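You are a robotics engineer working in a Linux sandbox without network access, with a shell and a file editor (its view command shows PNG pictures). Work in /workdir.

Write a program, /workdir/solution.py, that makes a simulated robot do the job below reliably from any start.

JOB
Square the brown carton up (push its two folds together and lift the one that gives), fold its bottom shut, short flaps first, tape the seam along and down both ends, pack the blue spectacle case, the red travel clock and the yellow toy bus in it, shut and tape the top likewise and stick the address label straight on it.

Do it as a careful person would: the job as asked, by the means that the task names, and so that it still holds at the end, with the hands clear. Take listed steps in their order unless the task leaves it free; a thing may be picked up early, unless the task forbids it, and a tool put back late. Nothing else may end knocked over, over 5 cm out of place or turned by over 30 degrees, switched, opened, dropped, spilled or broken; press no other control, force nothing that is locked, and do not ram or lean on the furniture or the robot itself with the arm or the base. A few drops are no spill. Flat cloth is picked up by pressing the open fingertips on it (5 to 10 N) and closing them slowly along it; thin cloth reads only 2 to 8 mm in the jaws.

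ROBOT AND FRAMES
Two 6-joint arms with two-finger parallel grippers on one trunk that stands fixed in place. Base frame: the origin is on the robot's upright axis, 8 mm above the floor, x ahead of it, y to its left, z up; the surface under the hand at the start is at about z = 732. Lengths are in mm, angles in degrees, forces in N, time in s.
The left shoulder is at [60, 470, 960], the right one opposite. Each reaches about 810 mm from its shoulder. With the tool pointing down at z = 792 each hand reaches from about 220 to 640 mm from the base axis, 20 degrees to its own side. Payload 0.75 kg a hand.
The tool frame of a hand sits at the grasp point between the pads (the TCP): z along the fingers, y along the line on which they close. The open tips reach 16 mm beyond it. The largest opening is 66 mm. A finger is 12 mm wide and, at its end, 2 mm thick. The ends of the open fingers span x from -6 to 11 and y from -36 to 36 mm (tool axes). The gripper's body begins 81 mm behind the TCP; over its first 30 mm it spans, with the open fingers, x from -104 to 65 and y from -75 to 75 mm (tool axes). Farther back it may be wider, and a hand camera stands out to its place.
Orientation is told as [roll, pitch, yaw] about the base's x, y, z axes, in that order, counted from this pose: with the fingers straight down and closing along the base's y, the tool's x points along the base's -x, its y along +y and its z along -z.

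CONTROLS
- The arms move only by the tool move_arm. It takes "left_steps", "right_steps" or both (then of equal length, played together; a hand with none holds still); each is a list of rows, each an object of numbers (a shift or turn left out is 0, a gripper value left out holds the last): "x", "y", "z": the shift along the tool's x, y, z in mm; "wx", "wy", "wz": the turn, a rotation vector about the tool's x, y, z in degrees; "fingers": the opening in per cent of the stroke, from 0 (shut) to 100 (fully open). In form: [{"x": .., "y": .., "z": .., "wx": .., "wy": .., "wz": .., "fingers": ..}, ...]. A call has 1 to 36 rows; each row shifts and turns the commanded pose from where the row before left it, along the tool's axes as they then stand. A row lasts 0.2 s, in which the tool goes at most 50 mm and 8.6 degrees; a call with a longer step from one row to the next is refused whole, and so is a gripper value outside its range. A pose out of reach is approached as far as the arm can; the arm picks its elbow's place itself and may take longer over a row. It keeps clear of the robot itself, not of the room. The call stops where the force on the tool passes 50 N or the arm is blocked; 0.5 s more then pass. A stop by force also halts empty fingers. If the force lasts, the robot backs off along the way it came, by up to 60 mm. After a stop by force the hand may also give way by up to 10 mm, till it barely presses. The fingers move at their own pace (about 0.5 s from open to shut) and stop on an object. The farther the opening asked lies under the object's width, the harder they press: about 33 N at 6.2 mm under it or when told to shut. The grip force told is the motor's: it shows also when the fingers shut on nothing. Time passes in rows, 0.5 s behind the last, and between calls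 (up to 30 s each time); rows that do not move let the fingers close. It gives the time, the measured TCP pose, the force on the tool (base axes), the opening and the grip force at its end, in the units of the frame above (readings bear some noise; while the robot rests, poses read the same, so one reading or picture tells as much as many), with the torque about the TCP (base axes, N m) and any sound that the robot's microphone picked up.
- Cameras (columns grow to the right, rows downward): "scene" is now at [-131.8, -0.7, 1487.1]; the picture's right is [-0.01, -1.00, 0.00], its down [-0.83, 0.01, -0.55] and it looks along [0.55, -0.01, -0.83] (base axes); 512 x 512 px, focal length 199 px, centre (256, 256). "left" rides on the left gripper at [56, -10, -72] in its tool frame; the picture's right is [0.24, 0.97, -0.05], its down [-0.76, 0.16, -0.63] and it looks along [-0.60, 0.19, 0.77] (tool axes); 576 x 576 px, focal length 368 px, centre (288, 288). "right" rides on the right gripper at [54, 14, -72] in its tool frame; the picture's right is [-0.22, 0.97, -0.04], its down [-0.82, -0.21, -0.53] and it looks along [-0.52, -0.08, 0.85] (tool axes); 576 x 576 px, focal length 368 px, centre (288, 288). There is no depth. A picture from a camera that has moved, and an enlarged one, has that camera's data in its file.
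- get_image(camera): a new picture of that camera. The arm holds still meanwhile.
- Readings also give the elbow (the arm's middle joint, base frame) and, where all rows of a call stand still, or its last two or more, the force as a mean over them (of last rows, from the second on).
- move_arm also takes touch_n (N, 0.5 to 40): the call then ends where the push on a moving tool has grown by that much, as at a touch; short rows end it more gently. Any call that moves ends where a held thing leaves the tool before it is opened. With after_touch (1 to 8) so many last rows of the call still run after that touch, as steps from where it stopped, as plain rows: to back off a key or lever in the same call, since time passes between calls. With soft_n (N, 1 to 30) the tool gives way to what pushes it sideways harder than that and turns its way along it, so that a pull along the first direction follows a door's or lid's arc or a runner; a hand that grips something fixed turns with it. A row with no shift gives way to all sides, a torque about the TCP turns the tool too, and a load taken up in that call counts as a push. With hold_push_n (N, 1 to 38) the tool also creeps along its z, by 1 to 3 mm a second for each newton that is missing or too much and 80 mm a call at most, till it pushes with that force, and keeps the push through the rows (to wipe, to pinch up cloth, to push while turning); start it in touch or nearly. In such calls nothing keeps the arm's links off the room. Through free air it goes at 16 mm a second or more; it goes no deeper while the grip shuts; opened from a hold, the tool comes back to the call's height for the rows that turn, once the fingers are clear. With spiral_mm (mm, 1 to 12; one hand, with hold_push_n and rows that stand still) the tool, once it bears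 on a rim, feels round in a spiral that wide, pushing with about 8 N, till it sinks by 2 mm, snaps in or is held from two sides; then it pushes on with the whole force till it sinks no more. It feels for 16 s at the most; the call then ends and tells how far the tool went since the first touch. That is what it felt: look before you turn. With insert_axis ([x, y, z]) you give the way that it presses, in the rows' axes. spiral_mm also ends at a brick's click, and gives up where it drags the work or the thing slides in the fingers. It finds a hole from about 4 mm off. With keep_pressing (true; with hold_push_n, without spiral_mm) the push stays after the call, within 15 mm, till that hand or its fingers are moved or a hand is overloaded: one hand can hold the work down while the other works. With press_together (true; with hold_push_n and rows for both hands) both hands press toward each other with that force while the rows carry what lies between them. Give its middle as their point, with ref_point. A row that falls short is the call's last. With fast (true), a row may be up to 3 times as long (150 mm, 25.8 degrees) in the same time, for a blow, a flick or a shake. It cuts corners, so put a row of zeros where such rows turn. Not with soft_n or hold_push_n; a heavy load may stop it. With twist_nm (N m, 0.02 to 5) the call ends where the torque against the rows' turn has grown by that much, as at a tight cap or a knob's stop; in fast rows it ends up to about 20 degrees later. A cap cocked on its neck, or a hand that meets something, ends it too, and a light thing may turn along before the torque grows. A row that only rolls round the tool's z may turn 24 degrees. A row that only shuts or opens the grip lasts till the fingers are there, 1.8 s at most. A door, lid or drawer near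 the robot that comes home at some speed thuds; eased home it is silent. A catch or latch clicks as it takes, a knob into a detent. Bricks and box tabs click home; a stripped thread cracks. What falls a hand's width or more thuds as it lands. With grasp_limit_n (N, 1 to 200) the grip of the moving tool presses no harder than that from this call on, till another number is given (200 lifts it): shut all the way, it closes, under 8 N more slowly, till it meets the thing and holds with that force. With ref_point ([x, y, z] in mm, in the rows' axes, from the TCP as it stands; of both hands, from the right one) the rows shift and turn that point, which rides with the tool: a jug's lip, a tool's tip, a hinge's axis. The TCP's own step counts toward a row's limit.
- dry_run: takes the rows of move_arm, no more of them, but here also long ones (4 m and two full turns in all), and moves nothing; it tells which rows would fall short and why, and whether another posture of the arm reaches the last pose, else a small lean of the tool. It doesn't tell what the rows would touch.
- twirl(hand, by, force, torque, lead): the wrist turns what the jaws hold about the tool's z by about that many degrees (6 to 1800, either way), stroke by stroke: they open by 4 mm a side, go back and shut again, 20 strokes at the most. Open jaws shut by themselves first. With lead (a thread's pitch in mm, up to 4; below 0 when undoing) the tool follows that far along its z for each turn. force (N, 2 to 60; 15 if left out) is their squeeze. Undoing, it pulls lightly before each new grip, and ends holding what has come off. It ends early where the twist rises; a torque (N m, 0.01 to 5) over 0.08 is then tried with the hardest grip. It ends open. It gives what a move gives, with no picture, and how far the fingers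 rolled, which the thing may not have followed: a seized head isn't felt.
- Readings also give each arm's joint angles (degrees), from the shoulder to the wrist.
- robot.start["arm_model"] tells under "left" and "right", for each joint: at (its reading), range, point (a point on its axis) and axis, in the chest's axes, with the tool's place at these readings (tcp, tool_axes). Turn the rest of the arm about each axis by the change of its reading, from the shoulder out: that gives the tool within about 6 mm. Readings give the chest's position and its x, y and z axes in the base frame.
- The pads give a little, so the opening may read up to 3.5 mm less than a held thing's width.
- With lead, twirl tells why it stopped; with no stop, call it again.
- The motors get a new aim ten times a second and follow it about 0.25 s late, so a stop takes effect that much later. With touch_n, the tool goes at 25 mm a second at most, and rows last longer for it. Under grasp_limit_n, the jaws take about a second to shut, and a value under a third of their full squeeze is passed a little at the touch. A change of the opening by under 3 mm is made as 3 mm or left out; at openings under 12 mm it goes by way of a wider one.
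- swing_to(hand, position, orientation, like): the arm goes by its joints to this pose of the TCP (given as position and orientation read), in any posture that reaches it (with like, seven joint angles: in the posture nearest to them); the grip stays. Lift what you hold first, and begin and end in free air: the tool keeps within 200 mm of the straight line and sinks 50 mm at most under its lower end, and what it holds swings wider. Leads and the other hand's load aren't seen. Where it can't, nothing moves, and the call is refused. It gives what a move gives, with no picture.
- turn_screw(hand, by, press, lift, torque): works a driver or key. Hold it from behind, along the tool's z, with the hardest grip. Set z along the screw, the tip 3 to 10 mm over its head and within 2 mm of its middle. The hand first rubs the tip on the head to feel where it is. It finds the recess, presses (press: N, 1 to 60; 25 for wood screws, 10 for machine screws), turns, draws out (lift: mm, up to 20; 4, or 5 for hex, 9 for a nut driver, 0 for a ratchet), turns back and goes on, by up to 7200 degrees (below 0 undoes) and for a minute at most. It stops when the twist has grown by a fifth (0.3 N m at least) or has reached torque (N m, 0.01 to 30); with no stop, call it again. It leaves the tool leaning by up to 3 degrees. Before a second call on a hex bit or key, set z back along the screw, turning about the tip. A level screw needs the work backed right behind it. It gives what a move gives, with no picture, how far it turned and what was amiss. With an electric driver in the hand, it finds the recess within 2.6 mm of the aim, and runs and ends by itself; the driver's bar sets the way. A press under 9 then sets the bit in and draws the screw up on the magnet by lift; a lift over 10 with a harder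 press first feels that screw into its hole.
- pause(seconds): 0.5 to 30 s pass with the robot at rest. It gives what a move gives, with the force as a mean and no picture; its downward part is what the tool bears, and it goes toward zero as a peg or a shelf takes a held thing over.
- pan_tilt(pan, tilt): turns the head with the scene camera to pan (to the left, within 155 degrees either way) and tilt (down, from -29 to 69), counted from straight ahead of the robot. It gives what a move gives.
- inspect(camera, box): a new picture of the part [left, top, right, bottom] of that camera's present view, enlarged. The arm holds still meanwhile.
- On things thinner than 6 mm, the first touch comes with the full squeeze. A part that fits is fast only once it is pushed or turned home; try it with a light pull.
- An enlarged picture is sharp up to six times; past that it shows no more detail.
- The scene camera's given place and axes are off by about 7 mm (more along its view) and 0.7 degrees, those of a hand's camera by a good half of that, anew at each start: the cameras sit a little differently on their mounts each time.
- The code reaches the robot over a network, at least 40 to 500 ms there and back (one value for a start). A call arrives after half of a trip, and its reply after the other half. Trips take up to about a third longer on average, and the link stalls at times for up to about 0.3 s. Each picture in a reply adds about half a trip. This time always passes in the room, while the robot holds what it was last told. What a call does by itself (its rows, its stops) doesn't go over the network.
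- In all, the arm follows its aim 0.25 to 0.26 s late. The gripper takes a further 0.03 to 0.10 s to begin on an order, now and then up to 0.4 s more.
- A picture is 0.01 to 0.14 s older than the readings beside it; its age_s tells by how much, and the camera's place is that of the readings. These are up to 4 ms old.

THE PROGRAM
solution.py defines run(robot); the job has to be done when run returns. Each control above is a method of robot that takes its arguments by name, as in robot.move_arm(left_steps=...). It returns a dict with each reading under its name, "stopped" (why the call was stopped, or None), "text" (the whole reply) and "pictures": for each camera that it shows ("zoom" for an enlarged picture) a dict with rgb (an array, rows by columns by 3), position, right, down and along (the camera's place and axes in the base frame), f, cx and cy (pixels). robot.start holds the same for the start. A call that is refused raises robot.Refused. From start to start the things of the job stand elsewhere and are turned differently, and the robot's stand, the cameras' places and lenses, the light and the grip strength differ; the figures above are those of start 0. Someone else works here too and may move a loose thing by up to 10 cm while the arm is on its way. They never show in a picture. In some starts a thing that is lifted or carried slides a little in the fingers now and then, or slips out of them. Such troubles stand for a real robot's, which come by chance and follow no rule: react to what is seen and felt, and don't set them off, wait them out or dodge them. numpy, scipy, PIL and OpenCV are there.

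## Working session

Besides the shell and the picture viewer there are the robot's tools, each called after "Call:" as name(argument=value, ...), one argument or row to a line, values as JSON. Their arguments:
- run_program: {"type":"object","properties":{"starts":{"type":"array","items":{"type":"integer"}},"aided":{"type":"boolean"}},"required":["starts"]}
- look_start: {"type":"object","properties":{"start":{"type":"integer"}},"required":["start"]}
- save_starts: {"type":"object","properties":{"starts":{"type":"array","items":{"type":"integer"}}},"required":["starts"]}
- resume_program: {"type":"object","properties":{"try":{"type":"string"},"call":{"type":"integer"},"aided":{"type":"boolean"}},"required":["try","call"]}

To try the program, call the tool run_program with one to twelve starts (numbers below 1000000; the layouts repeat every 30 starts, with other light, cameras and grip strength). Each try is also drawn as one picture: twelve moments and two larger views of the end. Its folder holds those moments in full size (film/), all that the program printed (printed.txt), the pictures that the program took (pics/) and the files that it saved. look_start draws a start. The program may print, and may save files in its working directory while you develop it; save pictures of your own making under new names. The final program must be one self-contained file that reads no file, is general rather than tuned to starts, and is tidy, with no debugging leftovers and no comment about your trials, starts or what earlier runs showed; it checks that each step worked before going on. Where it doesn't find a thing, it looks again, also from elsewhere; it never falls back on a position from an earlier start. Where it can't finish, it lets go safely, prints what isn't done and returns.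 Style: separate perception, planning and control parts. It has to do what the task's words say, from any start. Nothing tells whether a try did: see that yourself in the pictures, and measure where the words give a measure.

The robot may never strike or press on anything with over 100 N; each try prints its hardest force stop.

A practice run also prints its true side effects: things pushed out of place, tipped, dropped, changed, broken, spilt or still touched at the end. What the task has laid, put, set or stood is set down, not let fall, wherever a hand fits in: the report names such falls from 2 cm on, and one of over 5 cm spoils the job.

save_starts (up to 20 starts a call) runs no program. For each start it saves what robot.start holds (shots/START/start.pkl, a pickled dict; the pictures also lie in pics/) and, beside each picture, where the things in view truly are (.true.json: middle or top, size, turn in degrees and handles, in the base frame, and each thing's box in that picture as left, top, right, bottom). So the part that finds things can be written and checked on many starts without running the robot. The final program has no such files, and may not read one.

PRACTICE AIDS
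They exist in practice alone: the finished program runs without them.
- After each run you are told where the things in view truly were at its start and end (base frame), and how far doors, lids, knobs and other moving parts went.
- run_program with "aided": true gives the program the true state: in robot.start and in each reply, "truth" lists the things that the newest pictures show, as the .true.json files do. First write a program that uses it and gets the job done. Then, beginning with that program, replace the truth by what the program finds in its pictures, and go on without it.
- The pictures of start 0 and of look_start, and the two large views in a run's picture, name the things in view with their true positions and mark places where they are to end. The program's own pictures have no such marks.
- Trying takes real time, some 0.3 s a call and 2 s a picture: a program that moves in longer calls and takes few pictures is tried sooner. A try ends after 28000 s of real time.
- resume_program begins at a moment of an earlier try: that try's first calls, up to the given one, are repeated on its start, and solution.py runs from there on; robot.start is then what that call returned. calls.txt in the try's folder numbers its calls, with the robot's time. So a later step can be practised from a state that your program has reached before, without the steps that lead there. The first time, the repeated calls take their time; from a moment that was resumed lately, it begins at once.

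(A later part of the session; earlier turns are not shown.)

```bash
cd /workdir && cat src/q_job.py src/y_main.py src/z_dev.py
```

```text
class Folding(Squaring):
    """Standing the tube up, and bending its flaps."""

    def look_over(self, guess, **latitude):
        """Find the carton with both hands out of the way."""
        self.scene.carton = guess
        self.park(*SIDES)
        return self.find_carton(guess, **latitude)

    def carry_by_flap(self):
        """Lift the open tube by a flap and stand it, that flap on top, where it can be worked on."""
        def slacks(site, boxes):
            yield from closing_slacks(scene, site._replace(corner=90.0), boxes)
            yield plan_lift_by_flap(carton, site.base, boxes).slack

        scene, carton = self.scene, self.scene.carton
        site = self.clear_site([carton._replace(base=base, lying=False) for base in sites(scene.table)], slacks)
        near, grasp, lifted, above, down = plan_lift_by_flap(carton, site.base, scene.boxes()).needed
        self.travel('right', near, 50)
        self.check_unmoved(self.find_carton(carton).tube, carton.tube)
        self.rig.move(step=10, right=grasp)
        self.grasp('right', Carton, Load.held_by(down, [site.box], CARTON_WEIGHT), BOARD)
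        self.rig.move(step=15, right=lifted)
        self.check_hold('right')
        self.travel('right', above)
        self.set_down('right', down, 21)
        self.release('right', 40)
        self.withdraw('right', 60)
        if self.look_over(site, shear=20, bend=15, shapes=site.tumbled()).lying:
            raise Mishap('the carton has fallen over')

    @persistent
    def stand_up(self):
        if self.look_over(self.scene.carton, shear=20, shapes=self.scene.carton.tumbled()).lying:
            self.carry_by_flap()

    def squeeze(self, holds, force=0.0, step=14, off=0.0):
        goals = {side: [hold.goal(side, force, off) for hold in holds] for side in SIDES}
        if not self.rig.move(step=step, turn=5, **goals):
            raise Mishap('the hands were stopped at the carton')
        if force and sum(arm.shortfall @ unit(arm.push) for arm in self.arms.values()) < -20:
            raise Mishap('the hands have missed or lost the carton')

    def carry(self, site):
        """Take the carton between both hands, let it hang from them and set it down on a site."""
        carton = self.scene.carton
        first, *between, last = plan_carrying(carton, site, self.scene.boxes()).needed
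        self.travel_both({side: first.raised(50).goal(side, off=18) for side in SIDES})
        self.check_unmoved(self.find_carton(carton, shear=0).base, carton.base)
        for force, off, step in ((0, 18, 14), (0, 0, 6), (SQUEEZE, 0, 5)):
            self.squeeze([first], force, step, off)
        self.squeeze(between[:1], SQUEEZE, step=5)
        if carton.lying != site.lying:
            self.squeeze([between[0].twisted(angle) for angle in (*TWISTS, *TWISTS, 0)], SQUEEZE)
        self.squeeze(between[1:], SQUEEZE, step=10)
        for height in range(15, -12, -5):
            self.squeeze([last.raised(height)], SQUEEZE, step=4)
            if max(arm.shortfall[2] for arm in self.arms.values()) < -3:
                break
        self.scene.carton = site
        self.squeeze([last.raised(height + 3)], step=6)
        self.squeeze([last, last.raised(50)], off=18)
        self.look_over(site, bend=15, shapes=site.tumbled() if carton.lying or site.lying else ())

    def tow(self, site):
        """Slide the standing carton to a site by one of its flaps."""
        carton = self.scene.carton
        side, (near, pinch, *along, away) = plan_towing(carton, site, self.scene.boxes()).needed
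        self.park(OTHER[side])
        self.travel(side, near, 40)
        self.check_unmoved(self.find_carton(carton, shear=0).base, carton.base)
        self.rig.move(step=10, **{side: pinch})
        self.grasp(side, Carton, NO_LOAD, BOARD)
        self.rig.move(step=8, turn=3, **{side: [pose.shifted(4 * UP) for pose in along]})
        self.scene.carton = site
        self.release(side, 40)
        self.rig.move(step=12, **{side: away})
        self.look_over(site, bend=30)

    def bring_to_site(self, options, needs):
        """Have the carton stand at the first of some options at which needs(scene, carton, boxes) are met."""
        def slacks(site, boxes):
            yield from needs(self.scene, site, boxes)
            if site is not carton:
                yield 2 * (plan_towing(carton, site, boxes) or plan_carrying(carton, site, boxes)).slack

        carton = self.scene.carton
        site = self.clear_site(options, slacks)
        if site is not carton:
            bring = self.tow if plan_towing(carton, site, self.scene.boxes()) else self.carry
            bring(site)

    def has_room(self, needs, but=()):
        return least(functools.partial(needs, self.scene, boxes=self.scene.boxes(but)))(self.scene.carton) > 0

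    def settle(self, needs):
        """The carton, carried elsewhere if some needs are met there but not where it stands.

        While both its ends are open, it would fold up between the hands."""
        with contextlib.suppress(Cramped):
            for _ in range(3):
                carton = self.scene.carton
                if not carton.lying and self.has_room(needs):
                    break
                if max(carton.under, *carton.flaps) < 30:
                    self.carry_by_flap()
                else:
                    options = [carton._replace(base=base, lying=False) for base in sites(self.scene.table)]
                    self.bring_to_site([carton] * (not carton.lying) + options, needs)
        return self.scene.carton

    def push_through(self, ways):
        """Lead both hands through their goals; at a jam they go back.

        One that trails pushes harder, and one that holds the carton down follows where it gives."""
        efforts, given = dict.fromkeys(SIDES, 1.0), dict.fromkeys(SIDES, 0.0)
        for index in range(1, len(ways['left'])):
            for side, arm in self.arms.items():
                holds = max(arm.push[2], ways[side][index].push[2]) <= -HOLD
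                given[side] = holds * np.clip(given[side] + arm.shortfall[2], 0, 16)
            goals = {side: way[index]._replace(pose=way[index].pose.shifted(-given[side] * UP))
                     for side, way in ways.items()}
            for _ in range(4):
                moved = self.rig.move(step=9, **{side: goal._replace(push=efforts[side] * goal.push)
                                                 for side, goal in goals.items()})
                trails = {side: max(np.dot([unit(goal.push), -UP], self.arms[side].shortfall))
                          for side, goal in goals.items() if goal.push.any() and goal.push[2] > -HOLD}
                slow = [side for side, trail in trails.items() if trail > 9 and efforts[side] < 2.1
                        and abs(unit(goals[side].push)[2]) < 0.98]
                if not (moved and slow):
                    break
                efforts.update({side: efforts[side] + 0.3 for side in slow})
            if not moved or max(trails.values(), default=0) > 24:
                self.rig.move(step=9, **{side: [goal._replace(width=None) for goal in way[:max(index - 1, 1)][::-1]]
                                         for side, way in ways.items()})
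                return False
        return True

    def bend_flaps(self, planner, needs, rests, pinches=None):
        """Carry out a stroke of both hands, whose last two goals lead away again; gives the angles of the flaps.

        `rests` tells at what angles it should leave which flaps."""
        def all_needs(scene, carton, boxes):
            yield from needs(scene, carton, boxes)
            yield planner(carton, boxes).slack

        carton = self.scene.carton if planner(self.scene.carton, self.scene.boxes()) else self.settle(all_needs)
        ways = planner(carton, self.scene.boxes()).needed
        self.travel_both({side: way[0] for side, way in ways.items()})
        self.check_unmoved(self.find_carton(carton, shear=0).base, carton.base)
        flaps = carton.flaps
        if self.push_through({side: way[:-2] for side, way in ways.items()}):
            flaps = vec(*[rests.get(k, angle) for k, angle in enumerate(flaps)])
            if pinches:
                self.rig.grip(**pinches)
                self.rig.grip(**dict.fromkeys(pinches, WIDEST))
            self.rig.move(step=12, **{side: way[-2:] for side, way in ways.items()})
        self.scene.carton = carton._replace(flaps=np.min([carton.flaps, flaps, np.zeros(4)], 0))
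        self.park(*SIDES)
        return self.find_carton(carton._replace(flaps=flaps, corner=89.0), bend=100).flaps[list(rests)]

    def set_square(self):
        """An open tube that has sprung back askew would wedge its flaps."""
        for beyond in (2, 8, 30):
            carton = self.scene.carton
            if not carton.under and abs(carton.corner - 90) > 4 + beyond / 6 and carton.flaps.max() < 60:
                self.bend_flaps(functools.partial(plan_shearing, beyond=beyond), closing_slacks, {})

    def fold_singly(self):
        """Push in the short flaps that stand, where their forces would not balance each other."""
        for side, k in SHORT_FLAPS.items():
            if self.scene.carton.flaps[k] < 35:
                self.bend_flaps(functools.partial(plan_one_short_flap, side=side), closing_slacks, {k: HALF_SHUT})

    @persistent
    def pinch_short_flaps(self, pinches):
        """Fold both flaps in and pinch one or both far past square, so that they stay down."""
        self.set_square()
        rests = {k: 90 if side in pinches else max(self.scene.carton.flaps[k], HALF_SHUT)
                 for side, k in SHORT_FLAPS.items()}
        angles = self.bend_flaps(functools.partial(plan_short_flaps, pinching=pinches), closing_slacks, rests, pinches)
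        if angles.min() < 35:
            self.set_square()
            self.fold_singly()
            raise Mishap('a short flap did not go in')
        return angles

    def fold_short_flaps(self):
        """The bottom's must not rise inside. Of the top's, only one can be pinched past what is packed."""
        for attempt, allowed in enumerate((1, 3, 5, 8, 11, 16)):
            carton = self.scene.carton
            if carton.under:
                lacking = 90 - self.pinch_short_flaps({'right' if attempt % 3 == 2 else 'left': 8 if attempt else 11}).max()
            else:
                pinches = {side: 14 if 45 < carton.flaps[k] < 86 else 19 for side, k in SHORT_FLAPS.items()}
                lacking = np.maximum(90 - self.pinch_short_flaps(pinches), 0).sum() - 6
            if lacking < allowed:
                return
        raise Trouble('the short flaps do not stay down')

    @persistent
    def fold_long_flaps(self):
        """False if they jam against the short ones."""
        carton = self.scene.carton
        holder = min(SIDES, key=lambda side: carton.flaps[SHORT_FLAPS[side]])
        planner = functools.partial(plan_first_long_flap, holder=holder)
        if carton.under and max(carton.flaps[[FRONT, BACK]]) < 38 and planner(carton, self.scene.boxes()):
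            if self.bend_flaps(planner, closing_slacks, {LONG_FLAPS[OTHER[holder]]: FOLDED}).max() < 28:
                return False
        angles = self.bend_flaps(plan_long_flaps, closing_slacks, {FRONT: FOLDED, BACK: FOLDED})
        if angles.min() < 34 and angles.max() > 20:
            raise Mishap('the long flaps do not stay in')
        return angles.max() > 20

    @persistent
    def fold_shut(self):
        self.fold_short_flaps()
        if not self.fold_long_flaps():
            raise Mishap('the long flaps jam')

    @persistent
    def spread_flaps(self):
        if self.bend_flaps(plan_spreading, filling_slacks, {FRONT: SPREAD, BACK: SPREAD}).max() > SPREAD + 11:
            raise Mishap('the long flaps do not stay apart')

    @persistent
    def turn_over(self):
        """Lay the carton on its side, and then stand it on its taped end."""
        carton = self.look_over(self.scene.carton, shapes=self.scene.carton.tumbled())
        if not carton.under:
            self.bring_to_site([shape for base in sites(self.scene.table)
                                for shape in carton._replace(base=base).tumbled() if shape.lying], site_slacks)
        if not self.scene.carton.under or self.settle(filling_slacks).lying or not self.scene.carton.under:
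            raise Mishap('the carton has not come round')

class Job(Labelling):
    """The steps of the job in their order."""

    STEPS = [('get_ready', 'finding the things'),
             ('square_up', 'squaring the carton up'),
             ('stand_up', 'standing it up'),
             ('shut_bottom', 'folding its bottom shut'),
             ('tape_bottom', 'taping the bottom'),
             ('turn_over', 'turning it over'),
             ('spread_flaps', 'spreading its top flaps'),
             ('pack', 'packing the spectacle case, the toy bus and the travel clock'),
             ('shut_top', 'folding the top shut'),
             ('tape_top', 'taping the top'),
             ('stick_label', 'sticking the address label on')]

    shut_top = shut_bottom = Folding.fold_shut
    tape_top = tape_bottom = Taping.tape_seam

    def lower_loads(self):
        for side in list(self.held):
            arm = self.arms[side]
            self.rig.move(step=5, touch_n=8, **{side: arm.aim.shifted((self.scene.table - arm.tip[2]) * UP)})
            self.release(side, min(arm.width + 12, WIDEST))
            self.withdraw(side, 80)

    def let_go(self):
        """Put down what the hands hold and take them clear, as far as that can be done."""
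        parking = [functools.partial(self.park, side) for side in SIDES]
        for action in [self.back_off, self.put_gun_down, self.lower_loads, self.back_off, *parking]:
            with contextlib.suppress(Trouble, self.rig.robot.Refused):
                action()


def run(robot):
    job = Job(robot)
    for done, (step, _) in enumerate(Job.STEPS):
        try:
            getattr(job, step)()
        except (Trouble, robot.Refused) as trouble:
            if done:
                job.let_go()
            print(f'Stopped, since {trouble}. Not done: ' + '; '.join(text for _, text in Job.STEPS[done:]) + '.')
            return
    print('The parcel is packed, taped and labelled.')


# ------------------------------------------------------------------ development harness
import pickle, json, base64, time, sys, zlib
from PIL import Image
LOG=open('log.txt','w',buffering=1)
def f1(v): return np.round(np.asarray(v, float), 1).tolist()
def f0(v): return np.round(np.asarray(v, float)).astype(int).tolist()
_print=print
def log(*a): _print(*a,file=LOG)
def print(*a): log('PRINT',*a); _print(*a)
def plain(o):
    return pickle.dumps(o)
class Spy:
    def __init__(s,robot,n=0):
        s.r=robot; s.n=n; s.start=robot.start; s.Refused=robot.Refused; s.T={}; s.t=robot.start.get('clock',0); s.fresh={}
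    def __getattr__(s,name):
        def call(**k):
            try: r=getattr(s.r,name)(**k)
            except s.Refused as e:
                s.n+=1; log(f'#{s.n} REFUSED',name,e); raise
            s.n+=1; s.t=r.get('clock',s.t)
            t=r.get('truth') or []
            if r.get('pictures'):
                s.fresh={x['name']:x for x in (t['things'] if isinstance(t,dict) else t)}; s.T.update(s.fresh)
            extra=[l for l in r['text'].split('\n') if 'reach' in l or 'heard' in l]
            if r['stopped'] or extra: log(f'#{s.n} !!',name,(r['stopped'] or '')[:150],[e[:170] for e in extra])
            return r
        return call
def short(n): return ''.join(w[0] for w in n.split()[2:])
def truth_line(T):
    c=T.get('brown carton',{})
    return ' '.join(f"{short(n)}={t['now']:.0f}" for n,t in sorted(T.items()) if 'now' in t and abs(t['now'])>1.5)+f" {c.get('centre','')} {c.get('yaw','')} {c.get('tilt','')}"
def save_pic(rig,p,tag):
    name=f'p{rig.robot.n:03d}_{tag}'
    Image.fromarray(p.rgb).save(name+'.png')
    pickle.dump(dict(cam=tuple(p.camera),f=p.focal,c=p.centre,hidden=np.packbits(p.hidden) if getattr(p,'hidden',None) is not None else None,truth=rig.robot.fresh,table=rig.calibration.table,errors=rig.calibration.errors,
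        arms={h:(a.q_read,a.width) for h,a in rig.arms.items()}),open(name+'.pkl','wb'))
_raw,_view,_move=Rig.raw_view,Rig.view,Rig.move
def _raw2(s,*a):
    p=_raw(s,*a)
    if sys._getframe(1).f_code.co_name!='view': save_pic(s,p,'raw')
    return p
def _view2(s,*a):
    dump(JOB,s.robot.n)
    p=_view(s,*a); f=sys._getframe(1); tag=f.f_code.co_name.strip('<>_'); save_pic(s,p,tag); log(f'#{s.robot.n} t={s.robot.t:.0f} view {tag}<{f.f_back.f_code.co_name}',truth_line(s.robot.fresh)); return p
def _move2(s,*a,**k):
    ok=_move(s,*a,**k); f=sys._getframe(1)
    if f.f_code.co_name in ('grip','shift'): f=f.f_back
    if f.f_code.co_name!='travel' or max(norm(x.shortfall) for h,x in s.arms.items() if h in k)>8:
        log(f'#{s.robot.n} {f.f_code.co_name}',*[f"{h[0].upper()} {f0(x.tip)} sf{f0(x.shortfall)} F{f0(x.force)} w{x.width:.0f}".replace(', ',',') for h,x in s.arms.items() if h in k])
    return ok
_hv=Rig.hand_view
def _hv2(s,side):
    dump(JOB,s.robot.n); p=_hv(s,side); save_pic(s,p,'hand'); log(f'#{s.robot.n} hand view'); return p
Rig.hand_view=_hv2
_view2.__name__='view'
Rig.raw_view,Rig.view,Rig.move=_raw2,_view2,_move2

class _P(pickle.Pickler):
    def persistent_id(s,o):
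        if isinstance(o,Spy): return 'robot'
        if isinstance(o,Kind) or (isinstance(o,type) and globals().get(o.__name__) is o): return next(k for k,v in globals().items() if v is o)
class _U(pickle.Unpickler):
    def persistent_load(s,k): return s.spy if k=='robot' else globals()[k]
def dump(job,name):
    job.rig.wide_view.rgb=job.rig.wide_view.rgb[:,:1]*0
    with open(f'cp_{name}.pkl','wb') as f: _P(f).dump((job.rig.robot.n,job.__dict__))
def checkpoint(job,name):
    dump(job,name)
    log(f'== {name} done #{job.rig.robot.n} t={job.rig.robot.t:.0f}')
_look=Scene.look_at_carton; _quality=Edges.quality
def _quality2(s,l):
    r=_quality(s,l); s.last=r; Edges.last=r; return r
def _look2(s,*a,**k):
    c=_look(s,*a,**k); pickle.dump([[tuple(x.base),*x[1:]] for x in (a[0],c or a[0])]+[{n:v for n,v in k.items() if n!='shapes'}],open(f'p{s.view.__self__.robot.n:03d}.fit','wb'))
    log('  carton q=%.2f len=%.0f'%Edges.last,*((f0(c.panels()[0].corners().mean(0)),'yaw %.1f corner %.1f'%(c.base.yaw,c.corner),f0(c.flaps)) if c else ('NONE',))); return c
Scene.look_at_carton=_look2; Edges.quality=_quality2
def run(robot):
    import io, traceback
    global JOB
    spy=Spy(robot); job=JOB=Job(spy)
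    if STATE:
        loaded=[]
        for st in STATE:
            u=_U(io.BytesIO(zlib.decompress(base64.b64decode(st)))); u.spy=spy; loaded.append(u.load())
        spy.n,d=min(loaded,key=lambda x:sum(np.abs(x[1]['arms'][h].q_read-job.arms[h].q_read).sum()+np.abs(x[1]['arms'][h].force-job.arms[h].force).sum()*.01 for h in SIDES)); job.__dict__.update(d); log('resumed at',spy.n)
        for a in job.arms.values(): a.__dict__.setdefault('opening',a.width)
        job.scene.__dict__.setdefault('gun_droops',False)
    for name in DEV_STEPS:
        try: (getattr(job,name) if hasattr(job,name) else lambda: globals()[name](job))()
        except Exception as e:
            log(traceback.format_exc()); print('FAILED',name,f'#{spy.n}',repr(e)[:150]); break
        checkpoint(job,name)
def PEEP(job):
    job.rig.view(job.scene.carton.middle+60*UP,230)
def peeping(*names):
    m=Rig.move
    def move(s,*a,**k):
        ok=_move(s,*a,**k); f=sys._getframe(1)
        if f.f_code.co_name!='travel': log(f'#{s.robot.n} {f.f_code.co_name}',*[f"{h[0].upper()} {f0(x.tip)} sf{f0(x.shortfall)} F{f0(x.force)} w{x.width:.0f}".replace(', ',',') for h,x in s.arms.items() if h in k])
        if f.f_code.co_name in names: PEEP(JOB)
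        return ok
    Rig.move=move
```

```bash
cd /workdir && cat src/j_plan_flaps.py
```

```text
# ======================================================================================
# Planning: folding, taping and carrying
# ======================================================================================

SHORT_FLAPS = {'left': LEFT, 'right': RIGHT}
LONG_FLAPS = {'left': BACK, 'right': FRONT}
PINCH_DEPTH = 27.0
HOLD = 19.0                         # the force with which a hand holds the carton down
HALF_SHUT = 58.0                    # where a short flap rests that has been pushed in but not pinched
SPREAD, FOLDED = -38.0, 47.0        # where the long flaps rest for packing, and once they have been folded down


def inward(frame, side):
    """The heading from a hand's end of the carton to its middle."""
    return frame.yaw + 90 - 90 * SIDES[side]


class Flap:
    """One free flap of the standing carton, to be bent inward (sense 1) or outward (-1) by a fingertip.

    The fingertip is so far along the hinge from its middle."""

    def __init__(self, carton, k, sense, along=0.0):
        self.hinge = carton._replace(corner=90).hinge(k) @ upright(along, 0, 0, 0)
        self.rest, self.sense = carton.flaps[k], sense
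        self.length, self.radius = (LENGTH, 46.0) if k in (FRONT, BACK) else (WIDTH, 37.0)

    def spot(self, angle, off=0.0):
        """Where the fingertip touches the flap at some angle, or stands off it."""
        return self.hinge.at(rot_x(-angle) @ (0, -BOARD / 2 - self.sense * (BOARD + off), self.radius))

    def push(self, angle):
        """The force that holds it there. The crease is elastic at first and then yields."""
        moment = np.clip(0.049 * self.sense * (angle - self.rest), 0, max(0.31 + 0.018 * self.sense * angle, 0))
        return self.hinge.R @ rot_x(-angle) @ EY * self.sense * moment * self.length / self.radius

    def stroke(self, angles):
        """Spots and pushes that come down beside the flap and bend it through some angles.

        A flap that leans against the stroke is first carried upright by its edge."""
        leaning = max(-self.sense * self.rest, 0)
        out, low = 25 + FLAP * sin(leaning), FLAP * cos(leaning) - 26
        way = [((out, 70 if self.sense > 0 and leaning < 10 else 100), NO_PUSH), ((out, low), NO_PUSH),
               ((out - 12, low + 2), NO_PUSH), ((14, self.radius), self.push(0))]
        return ([(self.hinge.at((0, -self.sense * beside, height)), push) for (beside, height), push in way]
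                + [(self.spot(angle), self.push(angle)) for angle in angles])


def over_short_flap(carton, side):
    """Tool axes with the jaws closing along the seam."""
    return [tool_axes(inward(carton.base, side), lean, SIDES[side] * roll)
            for lean, roll in around((14, 20, 8, 26), (-90, 90))]


def over_long_flap(carton, side, leans, cants):
    """Tool axes that lean in from a hand's end of the carton, and a little from its side."""
    return [carton.base.R @ rot_x(-SIDES[side] * cant) @ tool_axes(90 - 90 * SIDES[side], lean)
            for lean, cant in around(leans, cants)]


def plan_shearing(carton, boxes, beyond):
    """The hands push on the end walls along the open tube's longer diagonal, till it is so far beyond square."""
    def spots(shape):
        return {side: shape.hinge(k).at((40 * sense, -BOARD - 5, -12)) for side, k in SHORT_FLAPS.items()}

    def ways(side):
        ahead = unit(first[OTHER[side]] - first[side])
        stroke = ((-28, 90, 0), (-22, 0, 0), (0, 0, 0), (way / 2, 0, 1), (way, 0, 2), (-22, 0, 0), (-28, 90, 0))
        for axes in over_short_flap(carton, side):
            yield [Goal(tip_pose(first[side] + far * ahead + height * UP, axes), 0, force * ahead)
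                   for far, height, force in stroke]

    sense = np.copysign(1, 90 - carton.corner)
    first, last = spots(carton), spots(carton._replace(corner=90 + sense * beyond))
    way = (norm(first['left'] - first['right']) - norm(last['left'] - last['right'])) / 2
    return choose_ways(ways, boxes, 0)


def plan_short_flaps(carton, boxes, pinching=SIDES):
    """Each hand folds its short flap in with one finger. One that is to pinch it ends astride of flap and wall."""
    def ways(side):
        flap, pinches = Flap(carton, SHORT_FLAPS[side], 1), side in pinching
        depth, widths = PINCH_DEPTH if pinches else 4, pinches * np.array([0] * 5 + [45] + [WIDEST] * 7)
        spots = flap.stroke((25, 50, 70, 85, 92))
        spots += [(flap.hinge.at((0, inside, height)), -down * UP) for inside, height, down in
                  ((37, -depth, 6), (34, -depth, 6), (42, 0, 0), (42, 80, 0))]
        for axes in over_short_flap(carton, side):
            closing = axes[:, 1] * np.sign(axes[:, 1] @ flap.hinge.R[:, 1])
            yield [Goal(tip_pose(spot - closing * width / 2 - 6 * axes[:, 0], axes), width, push)
                   for (spot, push), width in zip(spots, widths)]

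    return choose_ways(ways, boxes)


def plan_one_short_flap(carton, boxes, side):
    """One hand folds its short flap in, while the other backs the far wall."""
    plan, other = plan_short_flaps(carton, boxes, ()), OTHER[side]
    if plan:
        start, hinge = plan.option[other][0], Flap(carton, SHORT_FLAPS[other], 1).hinge
        beside, against = (Goal(tip_pose(hinge.at((0, -out, -12)), start.pose.R), 0) for out in (25, BOARD + 2))
        backing = [against._replace(push=goal.push * (-1, -1, 0)) for goal in plan.option[side][2:-2]]
        plan.option[other] = [start, beside, *backing, beside, start]
    return plan


def long_strokes(carton, side, along=0.0):
    """Ways in which a hand can fold its long flap down, pushing it so far along the seam from its middle."""
    flap = Flap(carton, LONG_FLAPS[side], 1, along)
    spots = flap.stroke((15, 30, 45, 60, 75, 92)) + [(flap.spot(55, 6), NO_PUSH), (flap.spot(65, 70), NO_PUSH)]
    for axes in over_long_flap(carton, side, (35, 40, 28), (12, 22)):
        yield [Goal(tip_pose(spot, axes), 0, push) for spot, push in spots]


def in_turn(plan, carton, holder):
    """A plan in which one hand goes first, and then holds the carton down against the other's push."""
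    if not plan:
        return plan
    first, second = plan.option[holder], plan.option[OTHER[holder]]
    hold = first[-3]._replace(push=carton.base.R @ (0, -2 * SIDES[holder], -HOLD))
    return plan._replace(option={holder: first[:-2] + [hold] * (len(second) - 3) + first[-2:],
                                 OTHER[holder]: second[:1] * (len(first) - 3) + second})


def plan_long_flaps(carton, boxes):
    """The hands push the long flaps down from opposite sides, so that the carton stays where it is."""
    plan = choose_ways(functools.partial(long_strokes, carton), boxes, 0)
    ahead = carton.flaps[BACK] - carton.flaps[FRONT]
    return in_turn(plan, carton, 'left' if ahead > 0 else 'right') if abs(ahead) > 20 else plan


def plan_first_long_flap(carton, boxes, holder):
    """One hand keeps its short flap down, which would jam the long ones, while the other folds its long flap.

    The holder's fingers lie so flat that they bear on the end wall, which holds the carton in place."""
    def ways(side):
        if side == holder:
            for lean in (68, 62, 56, 50, 44):
                above, down = pressing(carton.rim.at((-84 * sign, 34 * sign, (lean - 70) / 2)),
                                       tool_axes(inward(carton.base, side), lean), 26, -8 * UP, 95)
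                yield [above, down, down._replace(push=NO_PUSH), above]
        else:
            for along in (60, 40, 20, 0):
                yield from long_strokes(carton, side, -along)

    sign = SIDES[holder]
    return in_turn(choose_ways(ways, boxes, 26), carton, holder)


def plan_spreading(carton, boxes):
    """The hands bend the long flaps outward, to make room for a hand between them."""
    def ways(side):
        flap = Flap(carton, LONG_FLAPS[side], -1)
        back = [(flap.spot(SPREAD + 8), NO_PUSH), (flap.hinge.at((0, 0, 100)), NO_PUSH)]
        for axes in over_long_flap(carton, side, (28, 32, 22), (8, 14)):
            yield [Goal(tip_pose(spot, axes), 0, push) for spot, push in flap.stroke((-25, -50, -72)) + back]

    return choose_ways(ways, boxes, 0)


def pressing(spot, axes, width, push, height=60):
    return [Goal(tip_pose(spot + height * UP, axes), width), Goal(tip_pose(spot, axes), width, push)]


def plan_seam_hold(carton, boxes):
    """The left hand presses both long flaps down, with a finger on either side of the seam."""
    spot, push = carton.rim.at((-45, 0, BOARD)), carton.base.R @ (1, 0, -15)
    return Room('left', boxes).choose(pressing(spot, tool_axes(carton.base.yaw, lean), WIDEST, push, 85)
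                                      for lean in (34, 40, 28))


def plan_side_hold(carton, boxes):
    """The left hand steadies the carton from beside the seam, clear of the gun."""
    spot, push = carton.rim.at((-20, 50, BOARD)), carton.base.R @ (-2, -1.5, -18)
    return Room('left', boxes, 0).choose(pressing(spot, tool_axes(carton.base.yaw - turn, lean, -90), 0, push, 30)
                                         for turn, lean in around((60, 75), (42, 50)))


GUN_WEIGHT, CARTON_WEIGHT, ITEM_WEIGHT = 4.7, 1.0, 0.8
GUN_LEANS = (38, 35)    # of the fingers on the handle, for the wrist to follow the whole seam
DROOPED = 58            # the lean at which the handle meets the hand, if the grip is too weak for the gun's weight


def gun_grasp(lean=GUN_LEANS[0]):
    """The tool in the gun's frame."""
    return Pose(GUN_GRIP, tool_axes(0, lean, 180))


def gun_load(grasp):
    boxes = Thing(GUN, upright(0, 0, 0, 0), np.ones(3), 0).boxes()
    return Load.held_by(grasp, boxes, GUN_WEIGHT, ROLLER)


class Track(namedtuple('Track', 'x z normal pitch off', defaults=[0.0])):
    """A point of the tape's way in the carton's rim frame, the tilt of the surface there and that of the gun.

    The roller presses on the point, or stands off it by so much."""

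    FORCES = {90: 7.0, 0: 11.0, -90: 9.0}
    GIVE = 4.0      # of carton and jaws under these forces

    def gun(self, carton):
        axes = rot_y(self.pitch) @ np.column_stack([-UP, EX, -EY])
        roller = vec(self.x, 0, self.z) + (ROLLER_RADIUS + self.off) * rot_y(self.normal) @ UP
        return carton.rim @ Pose(roller - axes @ ROLLER, axes)

    def inward(self, carton):
        return -carton.rim.R @ rot_y(self.normal) @ UP

    def goal(self, carton, seat, effort=1.0):
        """The goal for the right hand, given the tool's pose in the gun's frame."""
        force = 0.0 if self.off else effort * self.FORCES[self.normal]
        return Goal(self.gun(carton) @ seat, None, force * self.inward(carton))

    def sunk(self, carton, gun):
        """How much deeper than it can be the roller seems to be, for a pose that the gun is thought to have."""
        return (gun.at(ROLLER) - self.gun(carton).at(ROLLER)) @ self.inward(carton) - self.GIVE

    def felt(self, carton, gun):
        """That pose put right. At an end wall, the gun has most likely turned in the jaws."""
        if self.normal:
            lever = gun.R @ np.cross(UP, ROLLER - GUN_GRIP) @ self.inward(carton)
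            turn = -0.7 * np.degrees(self.sunk(carton, gun) / lever)
            gun = gun @ upright(*GUN_GRIP, turn) @ upright(*-GUN_GRIP, 0)
        return gun.shifted(-self.sunk(carton, gun) * self.inward(carton))


BESIDE_RIGHT_END = Track(END, -10, 90, 6, 45)
ONTO_RIGHT_END = [Track(END, -56, 90, 6, off) for off in (30, 8)]
# The tape's way, in stretches that are each long enough for the tape to be heard coming off the roll.
UP_AND_OVER = [[Track(END, -56, 90, 6), Track(END, -39, 90, 6)],
               [Track(END, -39, 90, 6), Track(END, -10, 90, 6)],
               [Track(END, 24, 90, 6), Track(END - 13, BOARD, 0, 3, 7), Track(END - 13, BOARD, 0, 3), Track(60, BOARD, 0, 1)],
               [Track(60, BOARD, 0, 1), Track(15, BOARD, 0, 0)]]
ON_AND_DOWN = [[Track(15, BOARD, 0, 0), Track(-35, BOARD, 0, -14)],
               [Track(-35, BOARD, 0, -14), Track(-85, BOARD, 0, -30)],
               [Track(-END - 20, BOARD, 0, -44), Track(-END, -14, -90, -52), Track(-END, -33, -90, -52)],
               [Track(-END, -33, -90, -52), Track(-END, -58, -90, -52)]]
CUTS = [Track(-END, -58, -90, pitch) for pitch in (-34, -26)]      # tilted back, the gun sets its blade on the tape
BACK_OVER = [Track(-END, -54, -90, -36, 16), Track(-END, 15, -90, -34, 20), Track(-END - 15, BOARD, 0, -26, 35),
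             Track(0, BOARD, 0, 0, 30), Track(END + 45, BOARD, 0, 6, 20)]


def taping_slack(carton, boxes, seat):
    ends = [stretch[-1] for stretch in UP_AND_OVER + ON_AND_DOWN]
    tracks = [ONTO_RIGHT_END[0], UP_AND_OVER[0][0], *ends, CUTS[-1], *BACK_OVER[:3]]
    return Room('right', boxes, 26, gun_load(seat)).slack([track.goal(carton, seat) for track in tracks])


def plan_gun_halt(scene, seat):
    """A pose in the open between the carton and the gun's place, with the hand upright and the roller low."""
    room = Room('right', scene.boxes(but=[GUN]) + [scene.carton.box, scene.top()], 26, gun_load(seat))
    axes = rot_z(-90) @ rot_y(GUN_LEANS[0])
    return room.choose((scene.carton.base @ Pose(vec(END + x, y, 60) - axes @ ROLLER, axes) @ seat
                        for x, y in around((110, 150, 190), (-110, -70, -30))), 25)


def plan_end_view(carton, boxes):
    """A pose from which the right hand's camera sees the end wall that the head's camera cannot."""
    return Room('right', boxes).choose(tip_pose(carton.rim.at((END + off, 0, 25)), tool_axes(carton.base.yaw + 180, lean))
                                       for off, lean in around((70, 45), (25, 35)))


def site_slacks(scene, carton, boxes):
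    """What has to hold for the carton to be set down at a new place, and taken up again.

    At need, one corner may jut out a little."""
    if carton.base is not scene.carton.base:
        points = carton.outline()
        yield scene.edge_distance(points[points[:, 2] < carton.base.p[2] + 10]).min() / 50 + 0.7
        yield Blocks(boxes).gaps(points).min() / 18 - 0.2
        yield scene.overhang.distance(points).min() / 25 - 0.3
    yield (1 if carton.lying else 2) * plan_squeeze(pivots(carton, carton._replace(lying=False))[:1], boxes).slack


def taping_slacks(scene, carton, boxes):
    """What has to hold for the carton to be taped where it stands, and taken away after that."""
    yield from site_slacks(scene, carton, boxes)
    yield taping_slack(carton, boxes, gun_grasp())
    if scene.gun_droops or carton.base is not scene.carton.base:
        yield 2 * taping_slack(carton, boxes, gun_grasp(DROOPED))
    yield plan_seam_hold(carton, boxes).slack
    yield plan_side_hold(carton, boxes).slack


def closing_slacks(scene, carton, boxes):
    """The same for it to be folded shut first."""
    yield from taping_slacks(scene, carton, boxes)
    yield plan_short_flaps(carton, boxes).slack
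    yield plan_long_flaps(carton, boxes).slack


def plan_towing(carton, site, boxes):
    """The hand, and its poses, that nears a long flap, pinches it and slides the carton to a site by it."""
    def way(side, k, turn, roll):
        flap = carton.base.inverse() @ carton.hinge(k) @ Pose(np.zeros(3), rot_x(-carton.flaps[k]))
        axes = tool_axes(0, 0, roll) @ rot_y(turn)
        beyond, pinch = (flap @ tip_pose((0, -BOARD / 2, height), axes) for height in (FLAP + 25, 34))
        return side, [carton.base @ beyond, *[base @ pinch for base in bases], site.base @ beyond]

    bases = [carton.base.toward(site.base, share) for share in np.linspace(0, 1, 5)]
    gaps = np.array([Blocks(boxes).gaps(carton._replace(base=base).outline()) for base in bases])
    if carton.lying or site.lying or (gaps < np.minimum(gaps[0] - 3, 8)).any():
        return Choice(None, 0.0)
    ways = (way(side, k, turn, roll) for turn in either_way(30, 15) for side in SIDES for k in (FRONT, BACK)
            for roll in (0, 180) if carton.flaps[k] < 60)
    return best_of(ways, lambda option: Room(option[0], boxes, 40).slack(option[1]))


SQUEEZE, TWISTS = 14.0, (9, -9)
SHUT_TIP = np.vstack([finger_hull(0, side, 0) for side in (-1, 1)])


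class Squeeze(namedtuple('Squeeze', 'frame axes')):
    """The carton pinched at its end walls between a corner of each hand's shut fingers, about which it can swing.

    The frame is level and midway between the hands, and `axes` are those of each tool in it."""

    def goal(self, side, force=0.0, off=0.0):
        sign, axes = SIDES[side], self.axes[side]
        corner = max(SHUT_TIP @ axes.T, key=lambda point: sign * point[0])
        push = force * (sign * self.frame.R[:, 0] + 0.07 * UP)
        return Goal(self.frame @ Pose(-sign * (END + off) * EX - corner, axes), 0, push)

    def raised(self, height):
        return self._replace(frame=self.frame.shifted(height * UP))

    def twisted(self, angle):
        """With the hands turned against each other, so that their friction does not keep the carton from swinging."""
        return self._replace(axes={side: rot_x(SIDES[side] * angle) @ axes for side, axes in self.axes.items()})


@functools.lru_cache(maxsize=None)
def squeezing_axes(side):
    """The ways to turn a hand so that only the outer corner of one fingertip meets the swinging carton."""
    def is_clear(axes):
        points = Squeeze(upright(0, 0, 0, 0), {side: axes}).goal(side).pose.at(hand_points(0))
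        radii = np.hypot(points[:, 1], points[:, 2])
        return abs(axes[0, 1]) > 0.55 and ((-SIDES[side] * points[:, 0] > END + 0.1 * radii - 1) | (radii > 150)).all()

    options = around((-20, 20, -40, 0, 40, -30, 30), (55, 48, 63, 71), (0, 180, 45, -45, 135, -135, 90, -90))
    return list(filter(is_clear, (tool_axes(90 - 90 * SIDES[side] + turn, lean, roll) for turn, lean, roll in options)))


def pivots(carton, site):
    """The frame at which the carton is pinched so that it hangs as it is to rest on a site, and that frame there."""
    first, last = (upright(*shape.middle, wrap(shape.base.yaw + 45, 180) - 45) for shape in (carton, site))
    before, after = (shape.tube.R[:, 2] @ frame.R[:, 1] for shape, frame in ((carton, first), (site, last)))
    if site.lying:
        return first @ upright(0, 40 * after, -10, 0), last @ upright(0, 10 * after, 40, 0)
    height = 24 if carton.full else 32
    return first @ upright(0, height * before, height * (not carton.lying), 0), last @ upright(0, 0, height, 0)


def plan_squeeze(frames, boxes, twists=()):
    """The holds at some frames, for hands that come down to the first, twist at the next and rise from the last."""
    def way(side, axes):
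        holds = [Squeeze(frame, {side: axes}) for frame in frames]
        coming, going = ([hold.raised(height).goal(side, off=18) for height in (50, 0)] for hold in (holds[0], holds[-1]))
        if len(holds) == 1:
            return coming + [holds[0].goal(side)]
        holds = holds[:2] + [holds[1].twisted(angle) for angle in twists] + holds[2:-1] + [holds[-1].raised(-6)]
        return coming + [hold.goal(side) for hold in holds] + going[::-1]

    chosen, slack = {}, 1.0
    for side in SIDES:
        room = Room(side, boxes, 0)
        choice = best_of(squeezing_axes(side), lambda axes: room.slack(way(side, axes)))
        if not choice:
            return choice
        chosen[side], slack = choice.option, min(slack, choice.slack)
    return Choice([Squeeze(frame, chosen) for frame in frames], slack)


def plan_carrying(carton, site, boxes):
    """The holds through which the hands take the carton to a site. There it may rest on a face next to its present one."""
    ends, blocks = pivots(carton, site), Blocks(boxes)
    swing = 8 if carton.lying == site.lying else 40
    hanging = np.vstack([ends[1].local(site.outline()) @ rot_x(angle) for angle in (-swing, 0, swing)])
    for clearance in (0 if carton.full else 18, 70, 110):
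        level = site.base.p[2] + clearance - hanging[:, 2].min()
        up, over = (frame.shifted((level - frame.p[2]) * UP) for frame in ends)
        between = [up.toward(over, share) for share in np.linspace(0, 1, int(up.gap(over)[0] / 50) + 2)]
        if min(blocks.gaps(frame.at(hanging)).min() for frame in between) > 12:
            return plan_squeeze([ends[0], *between, ends[1]], boxes, TWISTS * (carton.lying != site.lying))
    return Choice(None, 0.0)
```

```bash
cd /workdir && sed -n 1,95p src/b_robot.py && cat src/h_plan.py | sed -n 1,110p && cat dev/cp.py && type trial; ls dev tmp | head -150 | tr '\n' ' '
```

```text
# ======================================================================================
# The robot's model
# ======================================================================================

SIDES = {'left': 1.0, 'right': -1.0}
OTHER = {'left': 'right', 'right': 'left'}
TOOL_DOWN = np.diag([-1.0, 1.0, -1.0])
UPPER_ARM, FOREARM, HAND, CRANK = 305.9, 300.0, 199.7, 11.31
TIP = vec(3.2, 0, 16)                               # the middle of the fingertips, in tool axes
WIDEST = 66.0
IN_SIGHT = vec(-125, 10, 175)                       # a point amid the view of a hand's camera, in tool axes
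JOINT_RANGE = np.array([[-175, 175], [-104, 70], [2, 166], [-175, 175], [-105, 126], [-175, 175]], float)
STIFFNESS = vec(90, 330, 160, 62, 90, 20)           # of the joints, N m per radian
SAG = vec(0, 0.135, 0.135, 0.8, 0.5, 0)             # degrees per N m of the arm's own weight
FRICTION = vec(0.28, 0, 0, 0.15, 0.13, 0.28)        # degrees by which a joint trails ...
LOAD_FRICTION = vec(0, 0.085, 0.11, 0, 0, 0)        # ... and the same per N m of weight
EYE = vec(-130, 0, 1490)                            # about where the head's camera is
ROBOT_PLATE = Box(upright(0, 0, 0, 0), vec(-300, -700, 800), vec(172, 700, 835))
ARM_BASES = [Box(upright(60, 470 * sign, 835, 45), vec(-88, -88, 0), vec(88, 88, 80)) for sign in SIDES.values()]
HAND_BLOCKS = [((-22, -75, -113), (15, 75, -81)),   # in tool axes: rail, motor, bracket, camera
               ((-46, -30, -185), (25, 30, -105)),
               ((-125, -26, -160), (-40, 26, -91)),
               ((15, -18, -95), (65, 18, -66))]


def tool_axes(facing, lean, roll=0.0):
    """Tool axes with the fingers leaning from straight down toward a compass direction.

    With no roll the jaws close across that direction and the hand's bracket is on top."""
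    return rot_z(facing) @ rot_y(-lean) @ TOOL_DOWN @ rot_z(roll)


def tip_pose(tip, axes):
    """The tool's pose that brings the middle of the fingertips to a point."""
    return Pose(np.asarray(tip, float) - axes @ TIP, axes)


def finger_hull(width, side, length):
    """The corners of one finger's last `length` mm, in tool axes."""
    corners = []
    for back in (0.0, length):
        for x in (-1.7 - 0.39 * back, 8.2 + 0.23 * back):
            for y in (0.1 * back, 1.7 + 0.41 * back):
                corners.append((x, side * (width / 2 + y), TIP[2] - back))
    return np.array(corners)


def hand_solids(tool, width):
    """The convex pieces of a hand, each as its corners."""
    pieces = [finger_hull(width, side, 62) for side in (1, -1)]
    pieces += [box_corners((-26, side * width / 2, -81), (22, side * (width / 2 + 27), -46)) for side in (1, -1)]
    return [tool.at(piece) for piece in pieces + [box_corners(*block) for block in HAND_BLOCKS]]


def hand_boxes(tool):
    fingers = ((-22, -55, -81), (20, 55, TIP[2]))
    return [Box(tool, vec(*low), vec(*high)) for low, high in HAND_BLOCKS + [fingers]]


def edge_points(corners, spacing=22):
    """Points along the twelve edges of a solid whose corners are ordered as a box's."""
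    points = [corners]
    for a, b in itertools.combinations(range(8), 2):
        if a ^ b in (1, 2, 4):
            points.append(np.linspace(corners[a], corners[b], int(norm(corners[b] - corners[a]) / spacing) + 2)[1:-1])
    return np.vstack(points)


TRUNK_SOLIDS = [edge_points(box.corners(), 30) for box in (ROBOT_PLATE, *ARM_BASES)]


@functools.lru_cache(maxsize=None)
def hand_points(width):
    """Points all over a hand, in tool axes."""
    return np.vstack([edge_points(piece) for piece in hand_solids(upright(0, 0, 0, 0), width)])


def link_box(start, end, radius):
    along = unit(end - start)
    axes = rot_z(heading(along)) @ rot_y(heading((along[2], norm(along[:2]))))
    return Box(Pose(start, axes), vec(-radius, -radius, -radius), vec(radius, radius, norm(end - start) + 0.6 * radius))


class Load(namedtuple('Load', 'boxes weight centre contact')):
    """What a hand carries, in tool axes, and the point with which it pushes on things."""

    @classmethod
    def held_by(cls, tool, boxes, weight, contact=None):
        boxes = [box._replace(pose=tool.inverse() @ box.pose) for box in boxes]
        return cls(boxes, weight, boxes[0].corners().mean(0), TIP if contact is None else tool.local(contact))

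    def placed(self, tool):
        return [box._replace(pose=tool @ box.pose) for box in self.boxes]


# ======================================================================================
# Planning: room for an arm
# ======================================================================================

def around(*ranges):
    """All combinations of some values, each range given with its best value first; the best come first."""
    ranks = grid(*[np.arange(len(values)) for values in ranges])
    order = np.argsort(((ranks / np.maximum(ranks.max(0), 2)) ** 2).sum(1), kind='stable')
    return [tuple(values[k] for values, k in zip(ranges, rank)) for rank in ranks[order]]


def either_way(reach, step):
    return sorted(steps(reach, step), key=abs)


class Choice(namedtuple('Choice', 'option slack')):
    """An option with its slack: 1 or more is ample, at 0 or less it will not do and the choice is false."""

    def __bool__(self):
        return bool(self.slack > 0)

    @property
    def needed(self):
        """The option, where the job cannot go on without one."""
        if not self:
            raise Cramped('there is no room for the hands')
        return self.option


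def best_of(options, slack):
    """The first option with ample slack. The more fair ones have been seen, the less will do."""
    best, fair = Choice(None, 0.0), 0
    for option in options:
        choice = Choice(option, slack(option))
        best = max(best, choice, key=lambda each: each.slack)
        if best.slack * (1 + fair / 4) >= 1:
            break
        fair += bool(choice)
    return best


def least(slacks):
    """Make one slack of those that a generator yields, ending at the first that will not do."""
    def slack(option):
        lowest = 1.0
        for value in slacks(option):
            lowest = min(lowest, float(value))
            if lowest <= 0:
                break
        return lowest
    return slack


class Room:
    """What one arm, with its hand and its load, has to keep clear of."""

    def __init__(self, side, boxes, width=WIDEST, load=NO_LOAD):
        self.arm, self.blocks = Kinematics(side), Blocks(boxes)
        self.hand = np.vstack([hand_points(round(width))] + [edge_points(box.corners(), 35) for box in load.boxes])

    def gaps(self, q):
        tool, joints, _ = self.arm.chain(q)
        ends = link_box(joints[2], joints[3], 32).corners()
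        forearm = np.linspace(ends[::2], ends[1::2], 8).reshape(-1, 3)
        return self.blocks.gaps(np.vstack([tool.at(self.hand), forearm]))

    def slack(self, way, gap=12.0):
        """1 or more where a way is well within reach and clear by the gap, 0 or less where it is not at all."""
        angles = [self.arm.inverse(goal.pose) for goal in as_goals(way)]
        slack = min(map(self.arm.margin, angles)) / 12
        if slack <= 0 or np.abs(np.diff(angles, axis=0)).max(initial=0) > 170:
            return 0.0
        return min(slack, min(self.gaps(q).min() for q in angles) / gap)

    def choose(self, options, gap=12.0):
        """The best of some ways."""
        return best_of(options, lambda way: self.slack(way, gap))

    def _raised(self, q, shift):
        raised = self.arm.inverse(self.arm.forward(q).shifted(shift), q)
        raised[2] = max(raised[2], CRANK + 20)
        return raised if self.arm.margin(raised) > 0 and np.abs(raised - q).max() < 60 else vec(*raised[:3], *q[3:])

    def _detours(self, start, goal):
        yield []
        for lift in (50, 100, 170, 250):
            first, last = self._raised(start, lift * UP), self._raised(goal, lift * UP)
            yield from ([last], [first], [first, last])
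        chance = np.random.default_rng(0)
        for _ in range(150):
            first, middle, last = (self._raised(q, chance.uniform((-spread, -spread, 0), (spread, spread, 2 * spread)))
                                   for q, spread in ((start, 60), ((start + goal) / 2, 170), (goal, 60)))
            yield [first, middle, last]

    def _spaced(self, corners):
        path = []
        for a, b in zip(corners, corners[1:]):
            poses = [self.arm.forward(q) for q in np.linspace(a, b, 5)]
            rows = max(np.max(np.divide(p.gap(n), (32, 6.4))) for p, n in zip(poses, poses[1:])) * 4
            path += list(np.linspace(a, b, int(max(rows, np.abs(b - a).max() / 12)) + 2)[1:])
        return path

    def route(self, start, pose):
        """Poses that lead from some joint angles to a pose, giving all things a berth."""
        goal = self.arm.inverse(pose)
        ends = [(self.arm.forward(q).p, self.gaps(q)) for q in (start, goal)]

        def is_clear(q, slope, berth):
            here = self.arm.forward(q).p
            needed = np.min([gaps - 5 + slope * norm(here - end) for end, gaps in ends], 0)
import sys; sys.path.insert(0,'/workdir/dev')
import lib
from lib import *
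class _U(pickle.Unpickler):
    def persistent_load(s,k): return None if k=='robot' else getattr(lib,k)
def load_job(run,name):
    n,d=_U(open(glob.glob(f'/workdir/runs/{run}/cp_{name}.pkl')[0],'rb')).load(); j=Job.__new__(Job); j.__dict__.update(d); j.scene.__dict__.setdefault("gun_droops",False); return j
```

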